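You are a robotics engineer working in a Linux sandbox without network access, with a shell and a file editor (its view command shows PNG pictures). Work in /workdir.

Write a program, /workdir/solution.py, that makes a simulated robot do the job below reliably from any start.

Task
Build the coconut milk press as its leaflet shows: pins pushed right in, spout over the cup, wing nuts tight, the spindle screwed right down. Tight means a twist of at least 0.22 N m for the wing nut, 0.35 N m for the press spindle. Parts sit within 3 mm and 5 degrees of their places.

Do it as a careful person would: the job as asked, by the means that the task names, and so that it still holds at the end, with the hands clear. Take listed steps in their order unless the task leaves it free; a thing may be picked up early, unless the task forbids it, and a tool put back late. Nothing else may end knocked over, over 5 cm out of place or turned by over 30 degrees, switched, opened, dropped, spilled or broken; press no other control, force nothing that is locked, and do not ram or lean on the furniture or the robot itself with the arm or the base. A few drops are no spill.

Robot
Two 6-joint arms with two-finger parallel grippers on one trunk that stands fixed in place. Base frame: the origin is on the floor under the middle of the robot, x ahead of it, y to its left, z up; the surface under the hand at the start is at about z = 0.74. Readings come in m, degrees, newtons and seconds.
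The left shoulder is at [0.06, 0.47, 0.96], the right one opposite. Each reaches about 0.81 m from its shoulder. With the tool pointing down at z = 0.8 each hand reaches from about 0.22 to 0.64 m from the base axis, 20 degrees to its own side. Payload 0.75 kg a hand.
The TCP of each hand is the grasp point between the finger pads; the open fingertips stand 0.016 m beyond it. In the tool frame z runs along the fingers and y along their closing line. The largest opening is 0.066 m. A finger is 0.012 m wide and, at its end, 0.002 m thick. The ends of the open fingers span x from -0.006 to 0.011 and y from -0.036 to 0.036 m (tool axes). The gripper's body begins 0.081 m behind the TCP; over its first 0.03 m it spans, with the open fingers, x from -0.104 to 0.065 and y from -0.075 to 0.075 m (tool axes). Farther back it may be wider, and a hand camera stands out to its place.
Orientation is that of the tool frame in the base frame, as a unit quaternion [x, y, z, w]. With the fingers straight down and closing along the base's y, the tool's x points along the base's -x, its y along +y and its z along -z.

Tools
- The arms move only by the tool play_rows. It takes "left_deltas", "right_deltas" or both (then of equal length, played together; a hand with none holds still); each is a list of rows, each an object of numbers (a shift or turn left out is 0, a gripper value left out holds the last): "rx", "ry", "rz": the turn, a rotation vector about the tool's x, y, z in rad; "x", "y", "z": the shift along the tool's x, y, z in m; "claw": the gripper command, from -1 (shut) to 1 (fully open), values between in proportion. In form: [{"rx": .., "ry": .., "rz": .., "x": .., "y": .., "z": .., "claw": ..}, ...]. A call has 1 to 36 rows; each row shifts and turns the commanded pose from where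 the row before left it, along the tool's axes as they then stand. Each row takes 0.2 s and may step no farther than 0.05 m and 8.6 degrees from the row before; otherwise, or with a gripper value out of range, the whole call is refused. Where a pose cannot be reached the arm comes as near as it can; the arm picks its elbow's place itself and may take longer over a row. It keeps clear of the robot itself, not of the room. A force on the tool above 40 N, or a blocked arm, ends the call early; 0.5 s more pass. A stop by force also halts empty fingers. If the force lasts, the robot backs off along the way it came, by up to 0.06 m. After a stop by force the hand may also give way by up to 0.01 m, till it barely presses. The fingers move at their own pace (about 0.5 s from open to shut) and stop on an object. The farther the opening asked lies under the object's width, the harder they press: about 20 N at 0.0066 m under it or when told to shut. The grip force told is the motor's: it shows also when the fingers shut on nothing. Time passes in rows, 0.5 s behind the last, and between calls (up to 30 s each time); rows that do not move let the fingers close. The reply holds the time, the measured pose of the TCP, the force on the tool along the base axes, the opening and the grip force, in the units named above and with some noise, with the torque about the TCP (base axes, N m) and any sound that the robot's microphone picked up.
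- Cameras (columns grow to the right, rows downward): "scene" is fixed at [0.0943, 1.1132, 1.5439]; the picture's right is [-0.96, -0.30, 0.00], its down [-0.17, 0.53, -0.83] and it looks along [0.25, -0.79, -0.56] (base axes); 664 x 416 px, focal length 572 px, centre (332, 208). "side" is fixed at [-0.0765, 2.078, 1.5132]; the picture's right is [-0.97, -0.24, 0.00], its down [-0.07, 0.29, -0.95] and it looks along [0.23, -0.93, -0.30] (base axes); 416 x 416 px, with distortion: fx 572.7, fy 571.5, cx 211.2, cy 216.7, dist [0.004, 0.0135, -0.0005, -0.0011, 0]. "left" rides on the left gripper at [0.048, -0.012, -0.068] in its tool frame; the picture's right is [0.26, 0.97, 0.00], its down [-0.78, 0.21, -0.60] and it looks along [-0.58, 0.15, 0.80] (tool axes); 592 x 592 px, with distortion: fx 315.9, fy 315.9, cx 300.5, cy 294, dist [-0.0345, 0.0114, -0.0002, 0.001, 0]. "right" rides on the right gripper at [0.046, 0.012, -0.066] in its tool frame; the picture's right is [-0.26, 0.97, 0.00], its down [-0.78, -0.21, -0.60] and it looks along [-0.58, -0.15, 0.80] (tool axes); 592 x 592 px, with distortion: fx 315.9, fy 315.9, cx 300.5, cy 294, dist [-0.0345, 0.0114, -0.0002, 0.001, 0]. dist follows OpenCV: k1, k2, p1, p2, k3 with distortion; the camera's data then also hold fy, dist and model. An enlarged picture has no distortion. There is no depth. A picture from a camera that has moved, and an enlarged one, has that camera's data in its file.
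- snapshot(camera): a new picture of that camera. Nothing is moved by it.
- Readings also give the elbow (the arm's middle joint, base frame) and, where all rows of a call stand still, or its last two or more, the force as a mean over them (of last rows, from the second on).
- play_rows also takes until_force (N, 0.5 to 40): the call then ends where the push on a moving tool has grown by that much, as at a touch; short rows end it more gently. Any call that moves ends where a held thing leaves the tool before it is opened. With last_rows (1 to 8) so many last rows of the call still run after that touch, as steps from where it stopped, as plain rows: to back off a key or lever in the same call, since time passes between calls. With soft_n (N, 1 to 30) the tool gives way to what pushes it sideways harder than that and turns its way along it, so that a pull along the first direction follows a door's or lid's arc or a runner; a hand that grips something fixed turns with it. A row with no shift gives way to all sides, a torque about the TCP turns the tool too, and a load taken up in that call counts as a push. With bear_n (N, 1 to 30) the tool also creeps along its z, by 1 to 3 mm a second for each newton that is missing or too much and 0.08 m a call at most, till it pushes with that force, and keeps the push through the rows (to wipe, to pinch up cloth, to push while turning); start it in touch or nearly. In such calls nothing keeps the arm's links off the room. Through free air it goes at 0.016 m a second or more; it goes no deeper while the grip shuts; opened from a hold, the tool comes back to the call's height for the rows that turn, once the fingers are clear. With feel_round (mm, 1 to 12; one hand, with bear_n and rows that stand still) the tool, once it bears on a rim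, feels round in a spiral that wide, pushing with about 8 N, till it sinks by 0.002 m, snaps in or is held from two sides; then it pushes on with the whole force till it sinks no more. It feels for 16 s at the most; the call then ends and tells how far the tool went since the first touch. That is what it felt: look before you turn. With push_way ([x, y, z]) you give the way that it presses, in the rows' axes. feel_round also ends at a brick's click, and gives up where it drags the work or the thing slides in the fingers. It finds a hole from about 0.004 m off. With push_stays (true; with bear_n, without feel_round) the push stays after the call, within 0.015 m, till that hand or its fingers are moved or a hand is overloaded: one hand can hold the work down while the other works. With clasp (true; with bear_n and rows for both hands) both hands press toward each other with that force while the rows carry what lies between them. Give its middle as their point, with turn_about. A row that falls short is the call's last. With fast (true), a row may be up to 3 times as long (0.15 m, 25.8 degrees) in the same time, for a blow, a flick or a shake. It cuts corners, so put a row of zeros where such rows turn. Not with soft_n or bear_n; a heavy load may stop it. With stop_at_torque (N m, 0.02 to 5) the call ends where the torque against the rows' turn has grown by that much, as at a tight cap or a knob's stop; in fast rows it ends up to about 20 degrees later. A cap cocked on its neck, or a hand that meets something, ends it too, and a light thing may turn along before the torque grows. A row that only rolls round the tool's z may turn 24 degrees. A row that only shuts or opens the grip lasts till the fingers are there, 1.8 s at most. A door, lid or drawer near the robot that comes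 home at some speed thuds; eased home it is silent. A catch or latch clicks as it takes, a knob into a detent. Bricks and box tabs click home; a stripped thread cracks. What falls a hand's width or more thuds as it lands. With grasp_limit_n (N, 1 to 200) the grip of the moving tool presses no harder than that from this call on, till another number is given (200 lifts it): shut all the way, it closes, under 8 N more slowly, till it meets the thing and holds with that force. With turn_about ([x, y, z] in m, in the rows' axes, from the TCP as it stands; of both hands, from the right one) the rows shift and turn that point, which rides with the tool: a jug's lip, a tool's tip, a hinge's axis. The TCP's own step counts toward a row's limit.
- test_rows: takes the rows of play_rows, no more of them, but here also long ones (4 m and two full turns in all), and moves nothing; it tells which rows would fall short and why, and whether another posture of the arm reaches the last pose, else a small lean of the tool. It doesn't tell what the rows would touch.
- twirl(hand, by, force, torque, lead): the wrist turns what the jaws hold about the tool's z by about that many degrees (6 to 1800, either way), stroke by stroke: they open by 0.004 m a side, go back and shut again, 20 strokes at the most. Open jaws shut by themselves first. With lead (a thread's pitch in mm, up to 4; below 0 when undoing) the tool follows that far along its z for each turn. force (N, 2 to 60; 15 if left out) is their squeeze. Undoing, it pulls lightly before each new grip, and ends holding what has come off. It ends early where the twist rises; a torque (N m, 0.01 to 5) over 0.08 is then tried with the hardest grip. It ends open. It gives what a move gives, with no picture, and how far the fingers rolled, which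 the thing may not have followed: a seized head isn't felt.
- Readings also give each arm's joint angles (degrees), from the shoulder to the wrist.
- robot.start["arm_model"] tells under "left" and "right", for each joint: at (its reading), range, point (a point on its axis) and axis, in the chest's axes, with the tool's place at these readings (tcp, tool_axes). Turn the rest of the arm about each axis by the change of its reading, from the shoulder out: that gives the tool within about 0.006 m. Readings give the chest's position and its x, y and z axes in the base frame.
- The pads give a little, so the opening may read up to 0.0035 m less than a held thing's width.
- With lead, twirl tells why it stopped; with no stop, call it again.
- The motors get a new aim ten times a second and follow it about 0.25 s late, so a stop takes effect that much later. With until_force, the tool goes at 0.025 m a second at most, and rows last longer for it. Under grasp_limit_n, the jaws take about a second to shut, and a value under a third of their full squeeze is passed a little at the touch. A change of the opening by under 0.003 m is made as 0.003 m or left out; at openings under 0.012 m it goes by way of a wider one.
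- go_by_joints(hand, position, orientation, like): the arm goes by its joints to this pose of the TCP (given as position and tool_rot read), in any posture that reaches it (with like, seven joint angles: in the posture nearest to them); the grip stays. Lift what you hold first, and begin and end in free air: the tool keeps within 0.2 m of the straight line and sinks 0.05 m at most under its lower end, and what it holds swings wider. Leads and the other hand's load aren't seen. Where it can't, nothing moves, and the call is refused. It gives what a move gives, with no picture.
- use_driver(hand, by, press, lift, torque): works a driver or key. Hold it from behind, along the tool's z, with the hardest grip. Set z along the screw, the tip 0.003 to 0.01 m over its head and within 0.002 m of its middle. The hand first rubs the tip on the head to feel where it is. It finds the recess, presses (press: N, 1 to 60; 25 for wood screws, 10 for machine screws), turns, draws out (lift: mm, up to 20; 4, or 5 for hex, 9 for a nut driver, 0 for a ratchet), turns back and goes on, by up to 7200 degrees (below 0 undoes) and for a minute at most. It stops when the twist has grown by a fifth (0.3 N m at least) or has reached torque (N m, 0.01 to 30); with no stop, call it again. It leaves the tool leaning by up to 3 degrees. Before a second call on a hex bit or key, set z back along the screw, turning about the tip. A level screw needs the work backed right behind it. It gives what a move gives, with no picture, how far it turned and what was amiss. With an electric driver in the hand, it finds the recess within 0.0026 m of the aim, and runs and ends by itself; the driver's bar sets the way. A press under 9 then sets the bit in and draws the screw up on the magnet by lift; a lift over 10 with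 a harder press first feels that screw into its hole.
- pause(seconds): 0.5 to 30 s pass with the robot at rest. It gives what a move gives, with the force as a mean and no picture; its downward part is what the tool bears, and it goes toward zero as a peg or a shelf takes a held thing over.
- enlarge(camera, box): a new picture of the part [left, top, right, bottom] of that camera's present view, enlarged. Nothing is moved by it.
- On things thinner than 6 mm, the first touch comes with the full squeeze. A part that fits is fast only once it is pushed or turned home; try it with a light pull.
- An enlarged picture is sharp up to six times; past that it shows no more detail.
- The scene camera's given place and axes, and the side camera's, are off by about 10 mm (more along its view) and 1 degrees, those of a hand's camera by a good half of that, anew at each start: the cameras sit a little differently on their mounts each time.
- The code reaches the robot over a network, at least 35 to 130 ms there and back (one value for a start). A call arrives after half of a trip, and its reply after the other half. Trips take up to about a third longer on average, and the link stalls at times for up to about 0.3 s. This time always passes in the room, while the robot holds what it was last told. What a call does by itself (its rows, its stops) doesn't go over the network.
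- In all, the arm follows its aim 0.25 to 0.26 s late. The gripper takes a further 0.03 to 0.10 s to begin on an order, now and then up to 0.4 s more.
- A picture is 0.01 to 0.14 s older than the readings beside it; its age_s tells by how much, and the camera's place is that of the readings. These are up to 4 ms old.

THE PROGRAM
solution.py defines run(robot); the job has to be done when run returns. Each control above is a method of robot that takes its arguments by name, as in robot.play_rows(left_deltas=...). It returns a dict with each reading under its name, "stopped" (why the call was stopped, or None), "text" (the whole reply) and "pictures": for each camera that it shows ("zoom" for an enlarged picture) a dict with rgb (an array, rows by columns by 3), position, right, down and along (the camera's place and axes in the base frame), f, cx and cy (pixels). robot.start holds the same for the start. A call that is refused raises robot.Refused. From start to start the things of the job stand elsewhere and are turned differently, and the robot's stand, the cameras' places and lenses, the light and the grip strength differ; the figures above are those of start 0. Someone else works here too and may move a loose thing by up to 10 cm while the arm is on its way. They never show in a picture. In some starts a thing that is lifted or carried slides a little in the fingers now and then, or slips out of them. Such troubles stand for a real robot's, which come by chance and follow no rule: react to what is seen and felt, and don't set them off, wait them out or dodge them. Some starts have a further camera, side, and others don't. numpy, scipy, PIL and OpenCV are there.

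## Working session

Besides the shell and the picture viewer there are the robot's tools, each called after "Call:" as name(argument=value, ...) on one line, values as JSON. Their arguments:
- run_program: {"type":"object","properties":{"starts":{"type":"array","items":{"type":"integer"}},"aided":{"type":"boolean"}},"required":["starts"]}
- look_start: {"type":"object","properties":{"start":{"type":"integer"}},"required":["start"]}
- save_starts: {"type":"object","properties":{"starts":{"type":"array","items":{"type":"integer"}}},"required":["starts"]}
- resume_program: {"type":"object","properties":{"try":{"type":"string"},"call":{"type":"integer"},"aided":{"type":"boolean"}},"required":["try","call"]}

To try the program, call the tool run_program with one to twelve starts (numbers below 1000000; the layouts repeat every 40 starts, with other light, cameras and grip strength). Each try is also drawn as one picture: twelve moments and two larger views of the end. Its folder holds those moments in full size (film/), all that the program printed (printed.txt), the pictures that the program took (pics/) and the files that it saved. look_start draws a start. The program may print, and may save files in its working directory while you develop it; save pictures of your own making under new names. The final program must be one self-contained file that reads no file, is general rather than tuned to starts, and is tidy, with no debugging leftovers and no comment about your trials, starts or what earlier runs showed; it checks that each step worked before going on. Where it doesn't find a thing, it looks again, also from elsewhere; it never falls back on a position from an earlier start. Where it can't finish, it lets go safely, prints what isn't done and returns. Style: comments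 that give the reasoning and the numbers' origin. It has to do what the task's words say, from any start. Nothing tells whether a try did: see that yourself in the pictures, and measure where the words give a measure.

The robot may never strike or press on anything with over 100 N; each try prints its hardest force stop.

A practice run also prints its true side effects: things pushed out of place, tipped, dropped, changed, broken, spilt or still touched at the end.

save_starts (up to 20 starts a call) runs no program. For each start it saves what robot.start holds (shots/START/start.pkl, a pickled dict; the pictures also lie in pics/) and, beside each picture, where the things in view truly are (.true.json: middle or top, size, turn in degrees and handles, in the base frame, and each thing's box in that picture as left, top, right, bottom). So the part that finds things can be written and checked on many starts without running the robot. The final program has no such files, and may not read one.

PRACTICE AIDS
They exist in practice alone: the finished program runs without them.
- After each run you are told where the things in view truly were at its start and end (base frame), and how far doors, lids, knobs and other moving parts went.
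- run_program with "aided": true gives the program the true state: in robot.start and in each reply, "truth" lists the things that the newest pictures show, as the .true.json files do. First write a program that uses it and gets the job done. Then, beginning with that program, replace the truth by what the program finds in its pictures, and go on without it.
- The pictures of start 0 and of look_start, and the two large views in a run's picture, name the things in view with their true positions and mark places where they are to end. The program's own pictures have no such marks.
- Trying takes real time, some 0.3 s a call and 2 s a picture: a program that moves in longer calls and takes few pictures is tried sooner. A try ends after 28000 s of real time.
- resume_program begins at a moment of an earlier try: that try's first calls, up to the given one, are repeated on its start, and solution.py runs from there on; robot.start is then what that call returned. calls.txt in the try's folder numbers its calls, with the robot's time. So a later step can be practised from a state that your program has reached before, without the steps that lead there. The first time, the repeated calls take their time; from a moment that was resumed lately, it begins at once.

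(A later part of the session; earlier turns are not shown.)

View /workdir/v/o5.png

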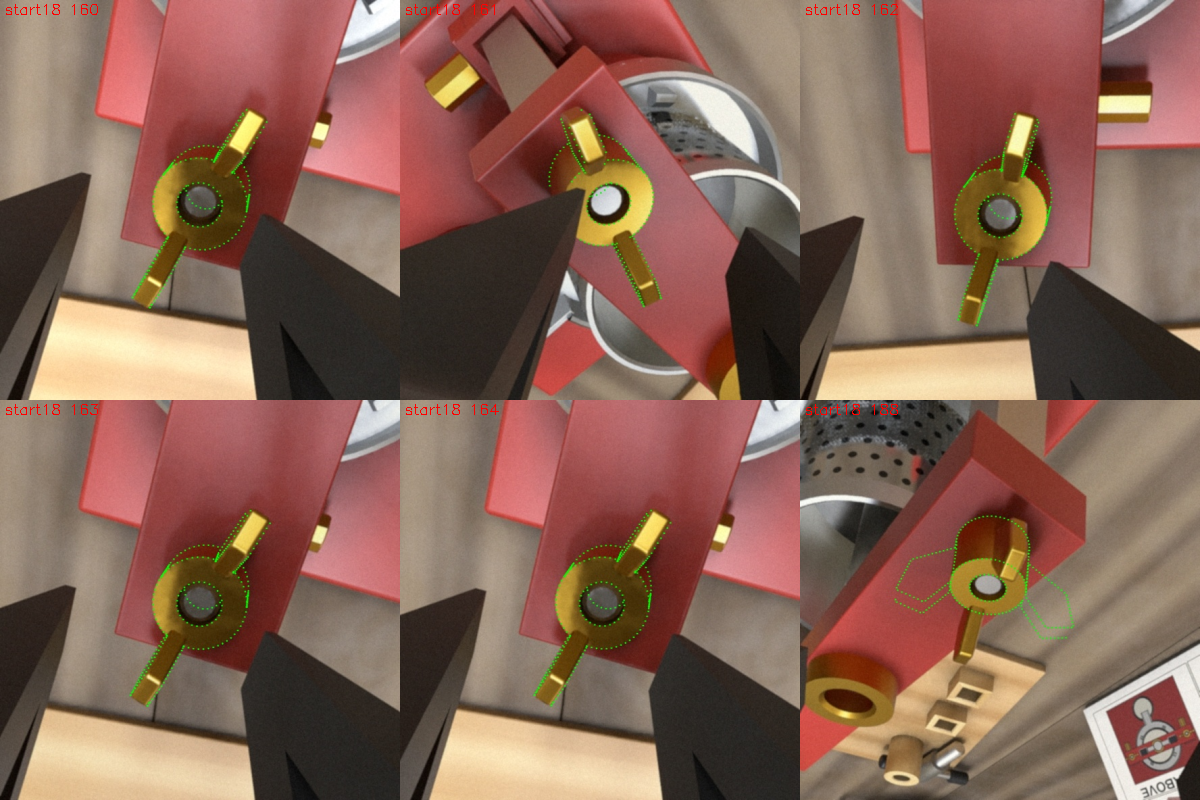

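```bash
cd /workdir; wc -l src/*; cat src/00_head* src/40_arm*
```

```text
   152 src/00_head.py
   138 src/10_shape.py
   240 src/20_fit.py
   233 src/30_parts.py
   286 src/40_arm.py
   153 src/45_things.py
   141 src/50_rig.py
   236 src/55_eyes.py
   300 src/60_find.py
   193 src/70_plan.py
   280 src/75_hands.py
   111 src/80_tow.py
   117 src/85_screw.py
   229 src/90_job.py
  2809 total
"""Build the coconut milk press with two soft-jointed arms and their hand cameras."""
import contextlib
import functools
import itertools
import time

import cv2
import numpy as np
from scipy.linalg import block_diag
from scipy.spatial import ConvexHull
from scipy.spatial.distance import cdist

DEG = np.pi / 180
MM = 1e-3
X, Y, Z = np.eye(3)
HANDS = ("left", "right")


# ---------------------------------------------------------------- geometry
# A pose is a 4 x 4 matrix. A small change of a pose is six numbers: a shift and a rotation
# vector, both along the axes of the frame that the pose is given in.

norm = np.linalg.norm


def unit(v):
    v = np.asarray(v, float)
    return v / np.maximum(norm(v, axis=-1, keepdims=True), 1e-12)


def cross(a, b):
    """Cross product along the last axis; several times quicker than numpy's on small arrays."""
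    a, b = np.asarray(a, float), np.asarray(b, float)
    return a[..., [1, 2, 0]] * b[..., [2, 0, 1]] - a[..., [2, 0, 1]] * b[..., [1, 2, 0]]


def rot(v):
    """Matrix of a rotation vector."""
    return cv2.Rodrigues(np.array(v, float))[0]


def rotvec(R):
    """Rotation vector of a matrix."""
    v = np.array([R[2, 1] - R[1, 2], R[0, 2] - R[2, 0], R[1, 0] - R[0, 1]]) / 2
    s, c = norm(v), (np.trace(R[:3, :3]) - 1) / 2
    if c < -0.99:
        return cv2.Rodrigues(np.array(R[:3, :3]))[0].ravel()
    return v * (np.arctan2(s, c) / s) if s > 1e-12 else v


def pose(R=None, p=(0, 0, 0)):
    T = np.eye(4)
    if R is not None:
        T[:3, :3] = R
    T[:3, 3] = p
    return T


def shift(x=0.0, y=0.0, z=0.0):
    return pose(None, (x, y, z))


def turn(axis, angle):
    return pose(rot(np.asarray(axis, float) * angle))


def inv(T):
    return pose(T[:3, :3].T, -T[:3, :3].T @ T[:3, 3])


def around(T, point, v):
    """One pose or many, turned by the rotation vector v about a point."""
    return pose(rot(v), point - rot(v) @ point) @ T


def carry(T, points):
    """Points taken out of the frame T."""
    return np.asarray(points, float) @ T[:3, :3].T + T[:3, 3]


def placed(T, balls):
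    """Balls (x, y, z, radius) taken out of one frame T or many."""
    centres = balls[:, :3] @ np.swapaxes(T[..., :3, :3], -1, -2) + T[..., None, :3, 3]
    return np.concatenate([centres, np.broadcast_to(balls[:, 3:], centres.shape[:-1] + (1,))], -1)


def moved(T, by):
    """One pose or many, shifted along the outer axes."""
    T = np.array(T)
    T[..., :3, 3] += by
    return T


def nudged(T, change, about=None):
    """T after a small change whose rotation is about a point (T's origin if none is given)."""
    about = T[:3, 3] if about is None else about
    R = rot(change[3:])
    return pose(R @ T[:3, :3], about + R @ (T[:3, 3] - about) + change[:3])


def change(A, B, point=(0, 0, 0)):
    """The small change that takes A to B, told at a point of the moving body."""
    return np.r_[carry(B, point) - carry(A, point), rotvec(B[:3, :3] @ A[:3, :3].T)]


def between(A, B, t):
    return nudged(A, change(A, B) * t)


def angle(a, b):
    return float(np.arctan2(norm(cross(a, b)), np.dot(a, b)))


def swing(a, b):
    """The shortest rotation that takes direction a to direction b."""
    return rot(unit(cross(a, b)) * angle(a, b))


def heading(v):
    return float(np.arctan2(v[1], v[0]))


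def wrap(a, period=2 * np.pi):
    return (a + period / 2) % period - period / 2


def level(a):
    """The level unit vector with this heading."""
    return np.array([np.cos(a), np.sin(a), 0.0])


def frame(z, y, p=(0, 0, 0)):
    """The pose with this z axis whose y axis lies as near as it can to the given one."""
    z = unit(z)
    x = unit(cross(y, z))
    return pose(np.column_stack([x, cross(z, x), z]), p)


def spread(shift_mm, turn_deg):
    """Covariance of a pose from standard deviations, one for all axes or one for each."""
    return np.diag(np.r_[np.ones(3) * shift_mm * MM, np.ones(3) * turn_deg * DEG] ** 2)


def lever(arm):
    """The matrix that tells a small change at a point so far from where it was told."""
    return np.block([[np.eye(3), cross(np.eye(3), arm).T], [np.zeros((3, 3)), np.eye(3)]])


def turned(cov, R):
    """A pose covariance taken out of the axes R."""
    M = np.kron(np.eye(2), R[:3, :3])
    return M @ cov @ M.T


# ---------------------------------------------------------------- the arms
# Lengths and limits are those of robot.start["arm_model"]; its third joint is locked.

UPPER, ELBOW_SET, FORE, HAND = np.hypot(0.3, 0.06), np.arctan2(0.06, 0.3), 0.3, 0.1997
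LOWEST = np.array([-175, -104, 2, -175, -105, -175]) * DEG
HIGHEST = np.array([175, 70, 178, 175, 126, 175]) * DEG
WIDEST = 0.066
# Friction, from hysteresis loops of these arms: degrees by which each joint trails its command,
# the same for each N m of its load, and degrees by which it hangs low for each N m.
LAG = np.array([0.23, 0.0, 0.0, 0.06, 0.06, 0.1])
LAG_BY_LOAD = np.array([0, 0.1, 0.105, 0, 0, 0])
DROOP = np.array([0, 0.165, 0.15, 0.5, 0.5, 0])
STIFFNESS = np.array([75, 265, 227, 32, 45, 10])  # N m / rad


def spin(a, i, j):
    """Rotation matrices that turn axis i toward axis j by the angles a."""
    R = np.zeros(np.shape(a) + (3, 3))
    R[..., 3 - i - j, 3 - i - j] = 1
    R[..., i, i] = R[..., j, j] = np.cos(a)
    R[..., j, i] = np.sin(a)
    R[..., i, j] = -R[..., j, i]
    return R


class Chain:
    """An arm at the joint angles q (one set or many): tool pose T, joint axes and points on them."""

    def __init__(self, shoulder, q):
        q = np.moveaxis(np.asarray(q, float), -1, 0)
        waist = spin(q[0], 0, 1)
        fore = waist @ spin(q[1] + q[2], 2, 0)
        rolled = fore @ spin(q[3], 0, 1)
        R = rolled @ spin(q[4], 2, 0) @ spin(q[5], 0, 1)
        self.elbow = shoulder + UPPER * (waist @ spin(q[1] + ELBOW_SET, 2, 0))[..., 2]
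        self.wrist = self.elbow + FORE * fore[..., 2]
        self.T = np.zeros(R.shape[:-2] + (4, 4))
        self.T[..., :3, :3], self.T[..., :3, 3], self.T[..., 3, 3] = R, self.wrist + HAND * R[..., 2], 1
        self.axes = np.stack([waist[..., 2], waist[..., 1], waist[..., 1], fore[..., 2], rolled[..., 1], R[..., 2]], -2)
        self.shoulder = shoulder + 0 * self.elbow
        self.points = np.stack([self.shoulder] * 2 + [self.elbow] + [self.wrist] * 3, -2)

    def jacobian(self, point):
        return np.vstack([cross(self.axes, point - self.points).T, self.axes.T])

    def load(self):
        """Gravity's torque on each joint (N m), from rough masses; it only scales fitted terms."""
        masses = ((0.8, (self.shoulder + self.elbow) / 2, 2), (0.75, (self.elbow + self.wrist) / 2, 4),
                  (0.85, self.wrist + 0.075 * self.axes[..., 5, :], 6))
        return sum(9.81 * m * (cross(c[..., None, :] - self.points, -Z) * self.axes).sum(-1) * (np.arange(6) < n)
                   for m, c, n in masses)

    def balls(self):
        """Balls that fill the upper arm and the forearm."""
        t = np.linspace(0, 1, 7)[:, None]
        links = [a[..., None, :] * (1 - t) + b[..., None, :] * t
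                 for a, b in ((self.shoulder, self.elbow), (self.elbow, self.wrist))]
        centres = np.concatenate([links[0][..., 3:6, :], links[1]], -2)
        return np.concatenate([centres, np.full(centres.shape[:-1] + (1,), 0.042)], -1)


def joints_for(shoulder, T):
    """Joint angles for tool poses, NaN out of reach. The wrist is always bent the same way, so that
    no move has to pass through a straight wrist."""
    w = T[..., :3, 3] - HAND * T[..., :3, 2] - shoulder
    with np.errstate(invalid="ignore"):
        bend = np.arccos(((w * w).sum(-1) - UPPER ** 2 - FORE ** 2) / (2 * UPPER * FORE))
    waist = np.arctan2(w[..., 1], w[..., 0])
    lean = (np.arctan2(np.hypot(w[..., 0], w[..., 1]), w[..., 2])
            - np.arctan2(FORE * np.sin(bend), UPPER + FORE * np.cos(bend)))
    M = np.swapaxes(spin(waist, 0, 1) @ spin(lean + bend, 2, 0), -1, -2) @ T[..., :3, :3]
    return np.stack([waist, lean - ELBOW_SET, bend + ELBOW_SET, np.arctan2(M[..., 1, 2], M[..., 0, 2]),
                     np.arccos(np.clip(M[..., 2, 2], -1, 1)), np.arctan2(M[..., 2, 1], -M[..., 2, 0])], -1)


def strain(q):
    """How awkward a posture is: 0 when easy, infinite when out of bounds. Near a stretched elbow
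    or a straight wrist a small move of the tool takes a large one of the joints."""
    def nearing(room, hard, soft):
        with np.errstate(invalid="ignore"):
            return np.where(room > hard * DEG, np.clip((soft * DEG - room) / ((soft - hard) * DEG), 0, 1) ** 2, np.inf)

    # Seen from the wrist, the case on the gripper's back stands 47 degrees off the tool's axis.
    case_to_forearm = np.arccos(-0.731 * np.sin(q[..., 4]) * np.cos(q[..., 5]) - 0.682 * np.cos(q[..., 4]))
    return (nearing(np.minimum(q - LOWEST, HIGHEST - q).min(-1), 3, 16) + 2 * nearing(q[..., 2] - ELBOW_SET, 14, 50)
            + 2 * nearing(q[..., 4], 8, 32) + nearing(case_to_forearm, 36, 50))


def told_place(picture):
    """A camera's pose as the robot tells it."""
    axes = np.column_stack([picture[k] for k in ("right", "down", "along")])
    return pose(rot(cv2.Rodrigues(axes)[0]), picture["position"])


class Trouble(Exception):
    """A step went wrong; the text says what was seen or felt."""


class Arm:
    """One arm: what its motors read, where it truly is, and how to get it somewhere exactly.

    Callers deal in true poses. The motors' readings q differ from the true joint angles by
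    offsets and sag, which are calibrated from pictures. The command (aim) in turn has to lead the
    readings by each joint's friction, and by a remainder (trim) that is learnt along the way.
    """

    def __init__(self, rig, name):
        self.rig, self.name = rig, name
        self.side = 1 if name == "left" else -1
        self.shoulder = np.array([0.06, 0.47 * self.side, 0.96])
        self.offsets, self.sag = np.zeros(6), np.zeros(6)
        self.trim, self.sense = np.zeros(6), np.zeros(6)
        self.adrift = True  # its command isn't known exactly
        self.held = self.bite = self.tried = None  # what it holds and how; the kind and bite last tried
        start = rig.robot.start
        self.read(start)
        self.aim = self.q.copy()
        self.lens = start["pictures"][name]
        self.told_mount = self.mount = self.first_mount = inv(self.T) @ told_place(self.lens)

    def read(self, reply):
        a = np.array(reply[f"{self.name}_joint angles"])[[0, 1, 3, 4, 5, 6]] * DEG
        q = a * [-self.side, 1, 1, -self.side, 1, -self.side]
        # The angles come rounded to 0.1 degrees; the position is finer and makes up for that.
        chain = Chain(self.shoulder, q)
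        J = chain.jacobian(chain.T[:3, 3])[:3]
        self.q = q + J.T @ np.linalg.solve(J @ J.T + 0.01 * np.eye(3), reply[f"{self.name}_position"] - chain.T[:3, 3])
        self.force = np.array(reply.get(f"{self.name}_mean force", reply[f"{self.name}_contact_force"]))
        self.moment = np.array(reply[f"{self.name}_moment"])
        self.width = reply[f"{self.name}_grip_width"]

    def errors(self, q):
        return self.offsets + self.sag * Chain(self.shoulder, q).load()

    def chain(self, q=None):
        q = self.q if q is None else q
        return Chain(self.shoulder, q + self.errors(q))

    @property
    def T(self):
        return self.chain().T

    @property
    def opening(self):
        """The grip's width in whole mm."""
        return int(np.clip(round(self.width / MM), 0, WIDEST / MM))

    def posture(self, T, rough=False):
        """Readings that would put the tool at these true poses."""
        q = joints_for(self.shoulder, np.asarray(T))
        return q - (self.offsets if rough else self.errors(q - self.offsets))

    def balls(self, q=None, opening=None):
        """Balls that fill the arm, the hand and what it holds, in one posture or many."""
        chain = self.chain(q)
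        balls = [chain.balls(), placed(chain.T, hand_balls(self.opening if opening is None else opening))]
        if self.held:
            balls.append(placed(chain.T @ self.held.local, self.held.kind.balls))
        return np.concatenate(balls, -2)

    def blinds(self, q=None):
        """The solids of the arm, as they stand in a camera's way: the fingers first."""
        chain = self.chain(q)
        links = ((chain.shoulder, chain.elbow), (chain.elbow, chain.wrist))
        return ([(fingers_shape(self.opening), chain.T, 0.7 * MM), (BODY, chain.T, 0)]
                + [(LINK, frame(b - a, chain.axes[1], a), 0) for a, b in links])

    def rows(self, aims):
        """Rows through these commands, split where a step is too long for one row."""
        rows = []
        for aim in aims:
            for n in range(1, 200):
                T = Chain(self.shoulder, np.linspace(self.aim, aim, n + 1)).T
                steps = [np.r_[D[:3, 3], rotvec(D)] for D in (inv(a) @ b for a, b in zip(T, T[1:]))]
                if all(norm(s[:3]) < 0.049 and norm(s[3:]) < 8.5 * DEG for s in steps):
                    break
            rows += [dict(zip(("x", "y", "z", "rx", "ry", "rz"), map(float, s))) for s in steps]
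            self.aim = aim
        return rows

    def roll(self, to, step=23 * DEG):
        """Rows that turn the last joint alone; those may be three times as long as others."""
        by, n = to - self.aim[5], int(abs(to - self.aim[5]) / step) + 1
        self.aim = np.r_[self.aim[:5], to]
        return [{"rz": float(by / n)}] * n

    def play(self, rows, **options):
        for i in range(0, len(rows), 36):
            reply = self.rig.call("play_rows", **{f"{self.name}_deltas": rows[i:i + 36]}, **options)
            if reply["stopped"]:
                self.aim, self.sense, self.adrift = self.q.copy(), np.zeros(6), True
                raise Trouble(f"the {self.name} arm stopped: {reply['stopped']}")

    def take_aim(self):
        """In free air, tell the arm a command outright, so that its command is known again."""
        aim = self.lead(self.q[None])[0]
        T = Chain(self.shoulder, aim).T
        v = rotvec(T)
        self.rig.call("go_by_joints", hand=self.name, position=T[:3, 3].tolist(),
                      orientation=[*(unit(v) * np.sin(norm(v) / 2)).tolist(), float(np.cos(norm(v) / 2))])
        self.aim, self.adrift = aim, False

    def lead(self, path, share=0.8):
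        """Commands that draw the joints along a path of readings. A little less than the whole
        friction is allowed for: falling short is easier to mend than overshooting."""
        load = Chain(self.shoulder, path).load()
        aims, before = [], self.q
        for q, lag, droop in zip(path, (LAG + LAG_BY_LOAD * np.abs(load)) * DEG, DROOP * load * DEG):
            self.sense = np.clip(self.sense + (q - before) / (0.05 * DEG), -1, 1)
            aims.append(q + self.trim - droop + share * self.sense * lag)
            before = q
        return aims

    def paced(self, path, step):
        """Points on a finely given path of readings, at most so far apart, easing in and out."""
        if not np.isfinite(path).all() or (path < LOWEST).any() or (path > HIGHEST).any():
            raise Trouble(f"a move is out of the {self.name} arm's reach")
        T = Chain(self.shoulder, path).T
        turns = np.arccos(np.clip((np.einsum("nij,nij->n", T[1:, :3, :3], T[:-1, :3, :3]) - 1) / 2, -1, 1))
        effort = np.max([norm(np.diff(T[:, :3, 3], axis=0), axis=1) / step, turns / (7.5 * DEG),
                         np.abs(np.diff(path, axis=0)).max(1) / (12 * DEG)], 0)
        along = np.r_[0, np.cumsum(effort + 1e-9)]
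        n = int(np.ceil(along[-1] + (along[-1] > 1.5)))
        pace = np.minimum(np.minimum(np.arange(n), np.arange(n)[::-1]) + 0.5, 1)
        marks = np.cumsum(pace) / pace.sum() * along[-1]
        return np.column_stack([np.interp(marks, along, q) for q in path.T])

    def run(self, *paths, step=0.035):
        """Go along finely given paths of readings, slowing down between them."""
        self.play(self.rows(self.lead(np.vstack([self.paced(path, step) for path in paths]))))

    def line(self, T, step=0.02, about=(0, 0, 0)):
        """Move straight to a true pose; the tool's point 'about' keeps to the line."""
        A, B = self.T @ shift(*about), T @ shift(*about)
        way = change(A, B)
        n = int(norm(way[:3]) / 0.005 + norm(way[3:]) / (3 * DEG)) + 1
        poses = [nudged(A, way * k / n) @ shift(*-np.array(about)) for k in range(n + 1)]
        self.run(np.unwrap(self.posture(poses), axis=0), step=step)

    def trace(self, poses, **options):
        """One row for each of these true poses."""
        path = np.unwrap(self.posture(poses), axis=0)
        if not np.isfinite(path).all():
            raise Trouble(f"a move is out of the {self.name} arm's reach")
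        self.play(self.rows(self.lead(path)), **options)

    def press(self, poses, forces, about=(0, 0, 0), **options):
        """One row for each of these true poses, with the tool's point 'about' pushing with a force.
        The joints differ tenfold in stiffness, so each is led by just what its share of the load bends it."""
        path = np.unwrap(self.posture(poses), axis=0)
        if not np.isfinite(path).all():
            raise Trouble(f"a move is out of the {self.name} arm's reach")
        aims = self.lead(path)
        for aim, q, T, force in zip(aims, path, poses, forces):
            J = self.chain(q).jacobian(carry(T, about))[:3]
            bend = force @ J / STIFFNESS
            aim += bend / max(norm(J @ bend) / 0.075, 1)  # with a lead of 0.1 m the robot calls the arm blocked
        self.play(self.rows(aims), **options)

    def relax(self):
        """Take the push off what the tool is touching: command it to where it is."""
        self.sense = np.zeros(6)
        self.play(self.rows(self.lead(self.q[None])))

    def settle(self, T, about=(0, 0, 0), within=0.6 * MM, slack=None, tries=8):
        """In free air, creep on till the tool's point 'about' is where T puts it. An error along
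        the direction 'slack' counts little. Gives the error that is left."""
        goal = self.posture(T)
        for k in range(tries + 1):
            miss = change(self.T, T, about)
            if slack is not None:
                miss[:3] -= 0.7 * slack * (miss[:3] @ slack)
            left = max(norm(miss[:3]), 0.05 * norm(miss[3:]))
            if left < within * (1 + k / tries) or k == tries or not np.isfinite(goal).all():
                return left
            error, sense = goal - self.q, self.sense
            self.trim += 0.6 * np.clip(error * (error * sense > 0), -DEG, DEG)
            aim = self.lead(goal[None])[0]
            # The robot passes over very small changes of a command; a little roll makes it attend.
            roll = np.eye(6)[5] * 2 * DEG
            self.play(self.rows([aim + roll, aim - roll, aim]))

    def grip(self, width, **options):
        self.play([{"claw": float(np.clip(2 * width / WIDEST - 1, -1, 1))}], **options)
```

```bash
cd /workdir; cat src/80_tow* src/85_screw*
```

```text
# ---------------------------------------------------------------- bringing the base within reach

# The base's friction (N), and the point and radius of gyration of it: measured by pulling at a socket.
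DRAG, DRAG_CENTRE, GYRATION = 12.0, -0.025 * X, 0.095
EASY_REACH = 0.52  # level distance from a shoulder up to which the hand turns freely over the press


class Tower:
    """The nuts and the spindle have to be turned from above, which the arms can do only near the
    robot. So the empty base is first slid nearer, between the boards."""

    def __init__(self, rig, hands, planner):
        self.rig, self.hands, self.planner = rig, hands, planner
        self.base = hands.finder.base
        self.fixed = []  # parts that no hold gets out of the way
        corners = rectangle(-130, 66, -102, 102) * MM
        self.rim = np.array([[*(a + (b - a) * t), 0.004] for a, b in zip(corners, np.roll(corners, -1, 0)) for t in np.arange(16) / 16])

    def awkwardness(self, T):
        """Each screw should be within one arm's easy reach. Leaning, the hand gets about 0.1 m
        farther: that has to do for each board's arm to bring its parts to the farther socket."""
        screws = carry(T, np.array([[0, y, 0] for y in (-POST_Y, 0, POST_Y)]) * MM)
        far = np.array([norm((screws - arm.shoulder)[:, :2], axis=1) for arm in self.rig.arms]) - EASY_REACH
        excess = np.maximum(np.r_[far.min(0), far.max(1) - 0.13], 0)
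        return ((excess / 0.025) ** 2).sum() + (heading(T[:3, 0]) / (15 * DEG)) ** 2

    def course(self, handle, way):
        """The base's poses while one of its points is drawn along a straight way."""
        poses = [self.base.T]
        n = int(norm(way) / 0.025) + 1
        for _ in range(n):
            at = carry(poses[-1], handle)
            arm = (at - carry(poses[-1], DRAG_CENTRE)) * [1, 1, 0]
            poses.append(nudged(poses[-1], np.r_[way, cross(arm, way) / (GYRATION ** 2 + arm @ arm)] / n, at))
        return np.array(poses)

    def in_the_way(self, poses):
        """The things that the base would come near."""
        points = placed(poses[1:], np.column_stack([self.rim, np.zeros(len(self.rim))]))[..., :3].reshape(-1, 3)
        now = carry(self.base.T, self.rim)
        near = []
        for thing in self.rig.standing([self.base]):
            if norm(thing.middle - self.base.middle) < thing.shape.size + 0.35:
                before, after = (thing.shape.gap(carry(inv(thing.T), np.vstack([p, p + 0.008 * Z]))).min() for p in (now, points))
                if after < min(0.03 if thing.kind in (PIN, NUT) else 0.008, before - 0.001):  # fingers need room there
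                    near.append(thing)
        return near

    def clearing(self, thing, poses):
        """The plan that puts a part down well off the base's course."""
        low, high = (corner + sign * (thing.shape.size + 0.045) for corner, sign in zip(TOPS[BASE], (-1, 1)))

        def on_course(point):
            local = np.array([carry(inv(T), point)[:2] for T in poses])
            return ((local > low) & (local < high)).all(1).any()

        return self.planner.detour(self.planner.source(thing), keep_off=on_course)

    def choose(self):
        """The best pull as (cost, bite, way, poses, parts to clear away first), or None."""
        rig, base = self.rig, self.base
        boards = [carry(t.T, t.shape.corners)[:, 0].min() for t in rig.things if t.kind in (FRAME_BOARD, BASKET_BOARD)]
        # The table reaches at least as far as the boards do, and the pins need room in front.
        nearest = max(min(boards, default=0.37) + 0.05, 0.385)
        spot = Spot(rig, base, base.T[None], 0 * Z)
        handles = {}
        for arm, usable in self.planner.usable(spot, None).items():
            for cost, bite in usable:
                handles.setdefault(tuple(bite.centre), []).append((cost, arm, bite))
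        options = []
        for centre, dx, dy in itertools.product(handles, np.arange(-0.24, 0.01, 0.015), np.arange(-0.12, 0.125, 0.015)):
            poses = self.course(centre, way := np.array([dx, dy, 0]))
            if poses[-1][0, 3] > nearest and abs(heading(poses[-1][:3, 0])) < max(abs(heading(base.T[:3, 0])), 30 * DEG):
                options.append((self.awkwardness(poses[-1]) + 3 * norm(way), handles[centre], poses))
        best = (self.awkwardness(base.T) - 0.8, None, None, None, [])
        for least, holds, poses in sorted(options, key=lambda o: o[0])[:1500]:
            if least >= best[0]:
                break
            near = self.in_the_way(poses)
            for cost, arm, bite in holds if all(t.kind in PARTS and t not in self.fixed for t in near) else ():
                path = np.unwrap(arm.posture(poses @ bite.G), axis=0)
                cost = least + len(near) + 0.3 * (cost + strain(path).max())
                if cost < best[0] and rig.room(arm.balls(path, bite.opening), [base, *near]).min() > 0.004:
                    best = (cost, arm, bite, poses, near)
        return best[1:]

    def pull(self, arm, bite, poses):
        """The soft arm would trail by some 50 mm under the friction, so it is told the force too."""
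        base = self.base
        self.hands.close_on(Plan(0, Spot(self.rig, base, base.T[None]), arm, bite, base.T))
        tools = [between(a, b, t) @ inv(poses[0]) @ arm.T for a, b in zip(poses, poses[1:]) for t in (1 / 3, 2 / 3, 1)]
        slide = change(poses[0], poses[-1], DRAG_CENTRE)
        # Pressing down keeps the fingers on a low wall.
        force = DRAG * slide[:3] / np.hypot(norm(slide[:3]), GYRATION * slide[5]) - 4 * Z * (bite.width < 30)
        with contextlib.suppress(Trouble):  # if the base slips or the arm is blocked, this pull is over
            arm.press([arm.T] * 3 + tools + tools[-1:], [force * min(k / 4, 1) for k in range(1, len(tools) + 5)])
            for _ in range(6):
                behind = (tools[-1] - arm.T)[:3, 3] * [1, 1, 0]
                print('   behind', behind / MM, force, arm.force, arm.T[2, 3] - tools[-1][2, 3])
                if norm(behind) < 8 * MM or behind @ force < 0:
                    break
                force = force + unit(behind) * min(150 * norm(behind), 3)
                arm.press(tools[-1:] * 4, [force] * 4)
        arm.relax()
        arm.tried = None
        along = int(np.argmin([norm((T - arm.T)[:3, 3]) for T in tools]))
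        base.T = moved(poses[(along + 2) // 3], (arm.T - tools[along])[:3, 3] * [1, 1, 0])
        arm.grip(bite.opening * MM)
        arm.line(arm.T @ shift(z=-HOVER), step=0.012)


# ---------------------------------------------------------------- running threads down

class Thread:
    """A threaded part, in mm: its pitch, the height of its wings and the axis square to them, the
    opening that clears its hub, and how far past the wings' middle the fingertips go. torque is the
    least that counts as tight (N m)."""

    def __init__(self, pitch, wings, across, opening, past, torque):
        self.pitch, self.wings, self.opening, self.past = (v * MM for v in (pitch, wings, opening, past))
        self.across, self.torque = across, torque


THREADS = {NUT: Thread(1.25, 17, Y, 27, 8, 0.22), SPINDLE: Thread(2, 77, X, 40, 12, 0.35)}


class Fork:
    """Turns a wing nut or the spindle with the half-open fingers standing between its wings: the
    wrist rolls on, lifts clear, rolls back and comes down half a turn behind. Nothing is gripped,
    so the tool may lean, and a few mm off the middle do no harm."""

    END = 120 * DEG   # of a stroke; farther round, the case on the gripper's back nears the forearm
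    FREE = 51 * DEG   # from midway between the wings till a finger meets one

    def __init__(self, hands, thing, seat):
        self.hands, self.rig, self.thing, self.seat = hands, hands.rig, thing, seat
        self.thread = THREADS[thing.kind]
        self.friction = [0.12]  # twists read at the wrist while the thread runs free
        self.arm = self.lean = None

    def posture(self, raised):
        """Readings with the fingers midway between the wings, or raised clear above them."""
        arm, thread = self.arm, self.thread
        centre = carry(self.thing.T, thread.wings * Z) + raised * (thread.past + 0.014 + thread.opening / 2 * np.sin(self.lean)) * Z
        out = unit((centre - arm.shoulder) * [1, 1, 0])
        q = arm.posture(frame(out * np.sin(self.lean) - Z * np.cos(self.lean), cross(Z, out), centre) @ shift(z=thread.past - TIP * MM))
        q[5] = 0
        q[5] = wrap(heading(arm.chain(q).T[:3, 1]) - heading(self.thing.T[:3, :3] @ thread.across) + 35 * DEG, np.pi) - 35 * DEG
        return q

    def come(self):
        """Choose the arm and the least lean that leave room to reach, and go there."""
        options = []
        for self.arm, self.lean in itertools.product(self.rig.arms, np.arange(0, 31, 2.5) * DEG):
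            sweep = np.array([[*self.posture(raised)[:5], roll] for raised in (1, 0) for roll in np.linspace(-self.END, self.END, 9)])
            options.append((strain(sweep).max() + (self.lean / (14 * DEG)) ** 2, self.arm, self.lean, sweep))
        cost, self.arm, self.lean, sweep = min(options, key=lambda o: o[0])
        print('   fork', self.arm.name, 'lean %.0f cost %.2f' % (self.lean / DEG, cost))
        if not np.isfinite(cost):
            raise Trouble(f"no hand reaches over the {self.thing.name}")
        other = self.rig.other(self.arm)
        if self.rig.room(self.arm.balls(sweep), self.rig.things, other).min() < MARGIN:
            self.rig.park(other)
        self.arm.grip(self.thread.opening)
        self.rig.travel(self.arm, self.posture(1))

    def look(self):
        """See how the part stands under the raised hand."""
        thing = self.thing
        for doubt in (spread(2, (0.7, 0.7, 10)), spread(4, (2, 2, 45))):
            gauge = Gauge(self.hands.eyes, self.arm, thing.middle, {thing: doubt})
            gauge.take(self.hands.eyes.look(self.arm, thing.middle, thing.shape.size + 0.015))
            if gauge.scores[thing] > LIKELY:
                wings = carry(thing.T, self.thread.wings * Z)
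                thing.T = around(thing.T, wings, cross(thing.T[:3, 2], Z))
                print('   z %.1f' % (wings[2] / MM))
                return
        raise Lost(thing)

    def twist(self):
        return -self.arm.moment @ self.arm.T[:3, 2]

    def tighten(self):
        """Creep on to twice the torque that counts as tight, for the wrist's reading is good only to
        0.1 N m. The seats give: each degree adds about 0.025 N m."""
        arm, goal, step = self.arm, 2 * self.thread.torque + np.median(self.friction), 3 * DEG
        while arm.aim[5] < self.END + 35 * DEG:
            arm.play(arm.roll(arm.aim[5] + step) + [{}])
            print('      roll %.0f twist %.2f' % (arm.q[5] / DEG, self.twist()))
            if self.twist() > goal:
                return True
            step = np.clip((goal - self.twist()) / 0.03, 2, 8) * DEG
        return False

    def stroke(self):
        """Turn the part by up to half a turn. Tells whether it has come tight."""
        arm, thing, low, tight = self.arm, self.thing, self.posture(0), False
        arm.play(arm.roll(low[5]) + arm.rows(arm.lead(arm.paced(np.linspace([*arm.q[:5], low[5]], low, 8), 0.01))))
        miss = change(arm.T, arm.chain(low).T)[:3]
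        if miss[2] > -8 * MM:  # else a finger stands on a wing
            try:
                # At this pace the stop comes some 15 degrees late, about where the part is tight.
                arm.play(arm.roll(self.END, 12 * DEG), stop_at_torque=0.12)
                self.friction.append(self.twist())
            except Trouble as trouble:
                if "torque" not in str(trouble):
                    raise
                tight = self.tighten()
            ahead = heading(thing.T[:3, :3] @ self.thread.across) - heading(arm.T[:3, 1]) - self.FREE
            thing.T = moved(thing.T, -self.thread.pitch * (ahead % np.pi) / (2 * np.pi) * Z) @ turn(Z, -ahead)
        print('      stroke', miss / MM, 'twist %.2f' % self.friction[-1])
        back = arm.q[5] - 15 * DEG
        arm.play(arm.roll(back) + arm.rows(arm.lead(arm.paced(np.linspace([*arm.q[:5], back], [*self.posture(1)[:5], back], 8), 0.015))))
        if arm.adrift:
            arm.take_aim()
        return tight

    def drive(self):
        """Run the part down and tighten it. False if it doesn't come tight in the turns that takes."""
        self.come()
        for _ in range(int(2 * self.seat.travel / self.thread.pitch) + 8):
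            self.look()
            if self.stroke():
                self.look()
                return True
        return False
```

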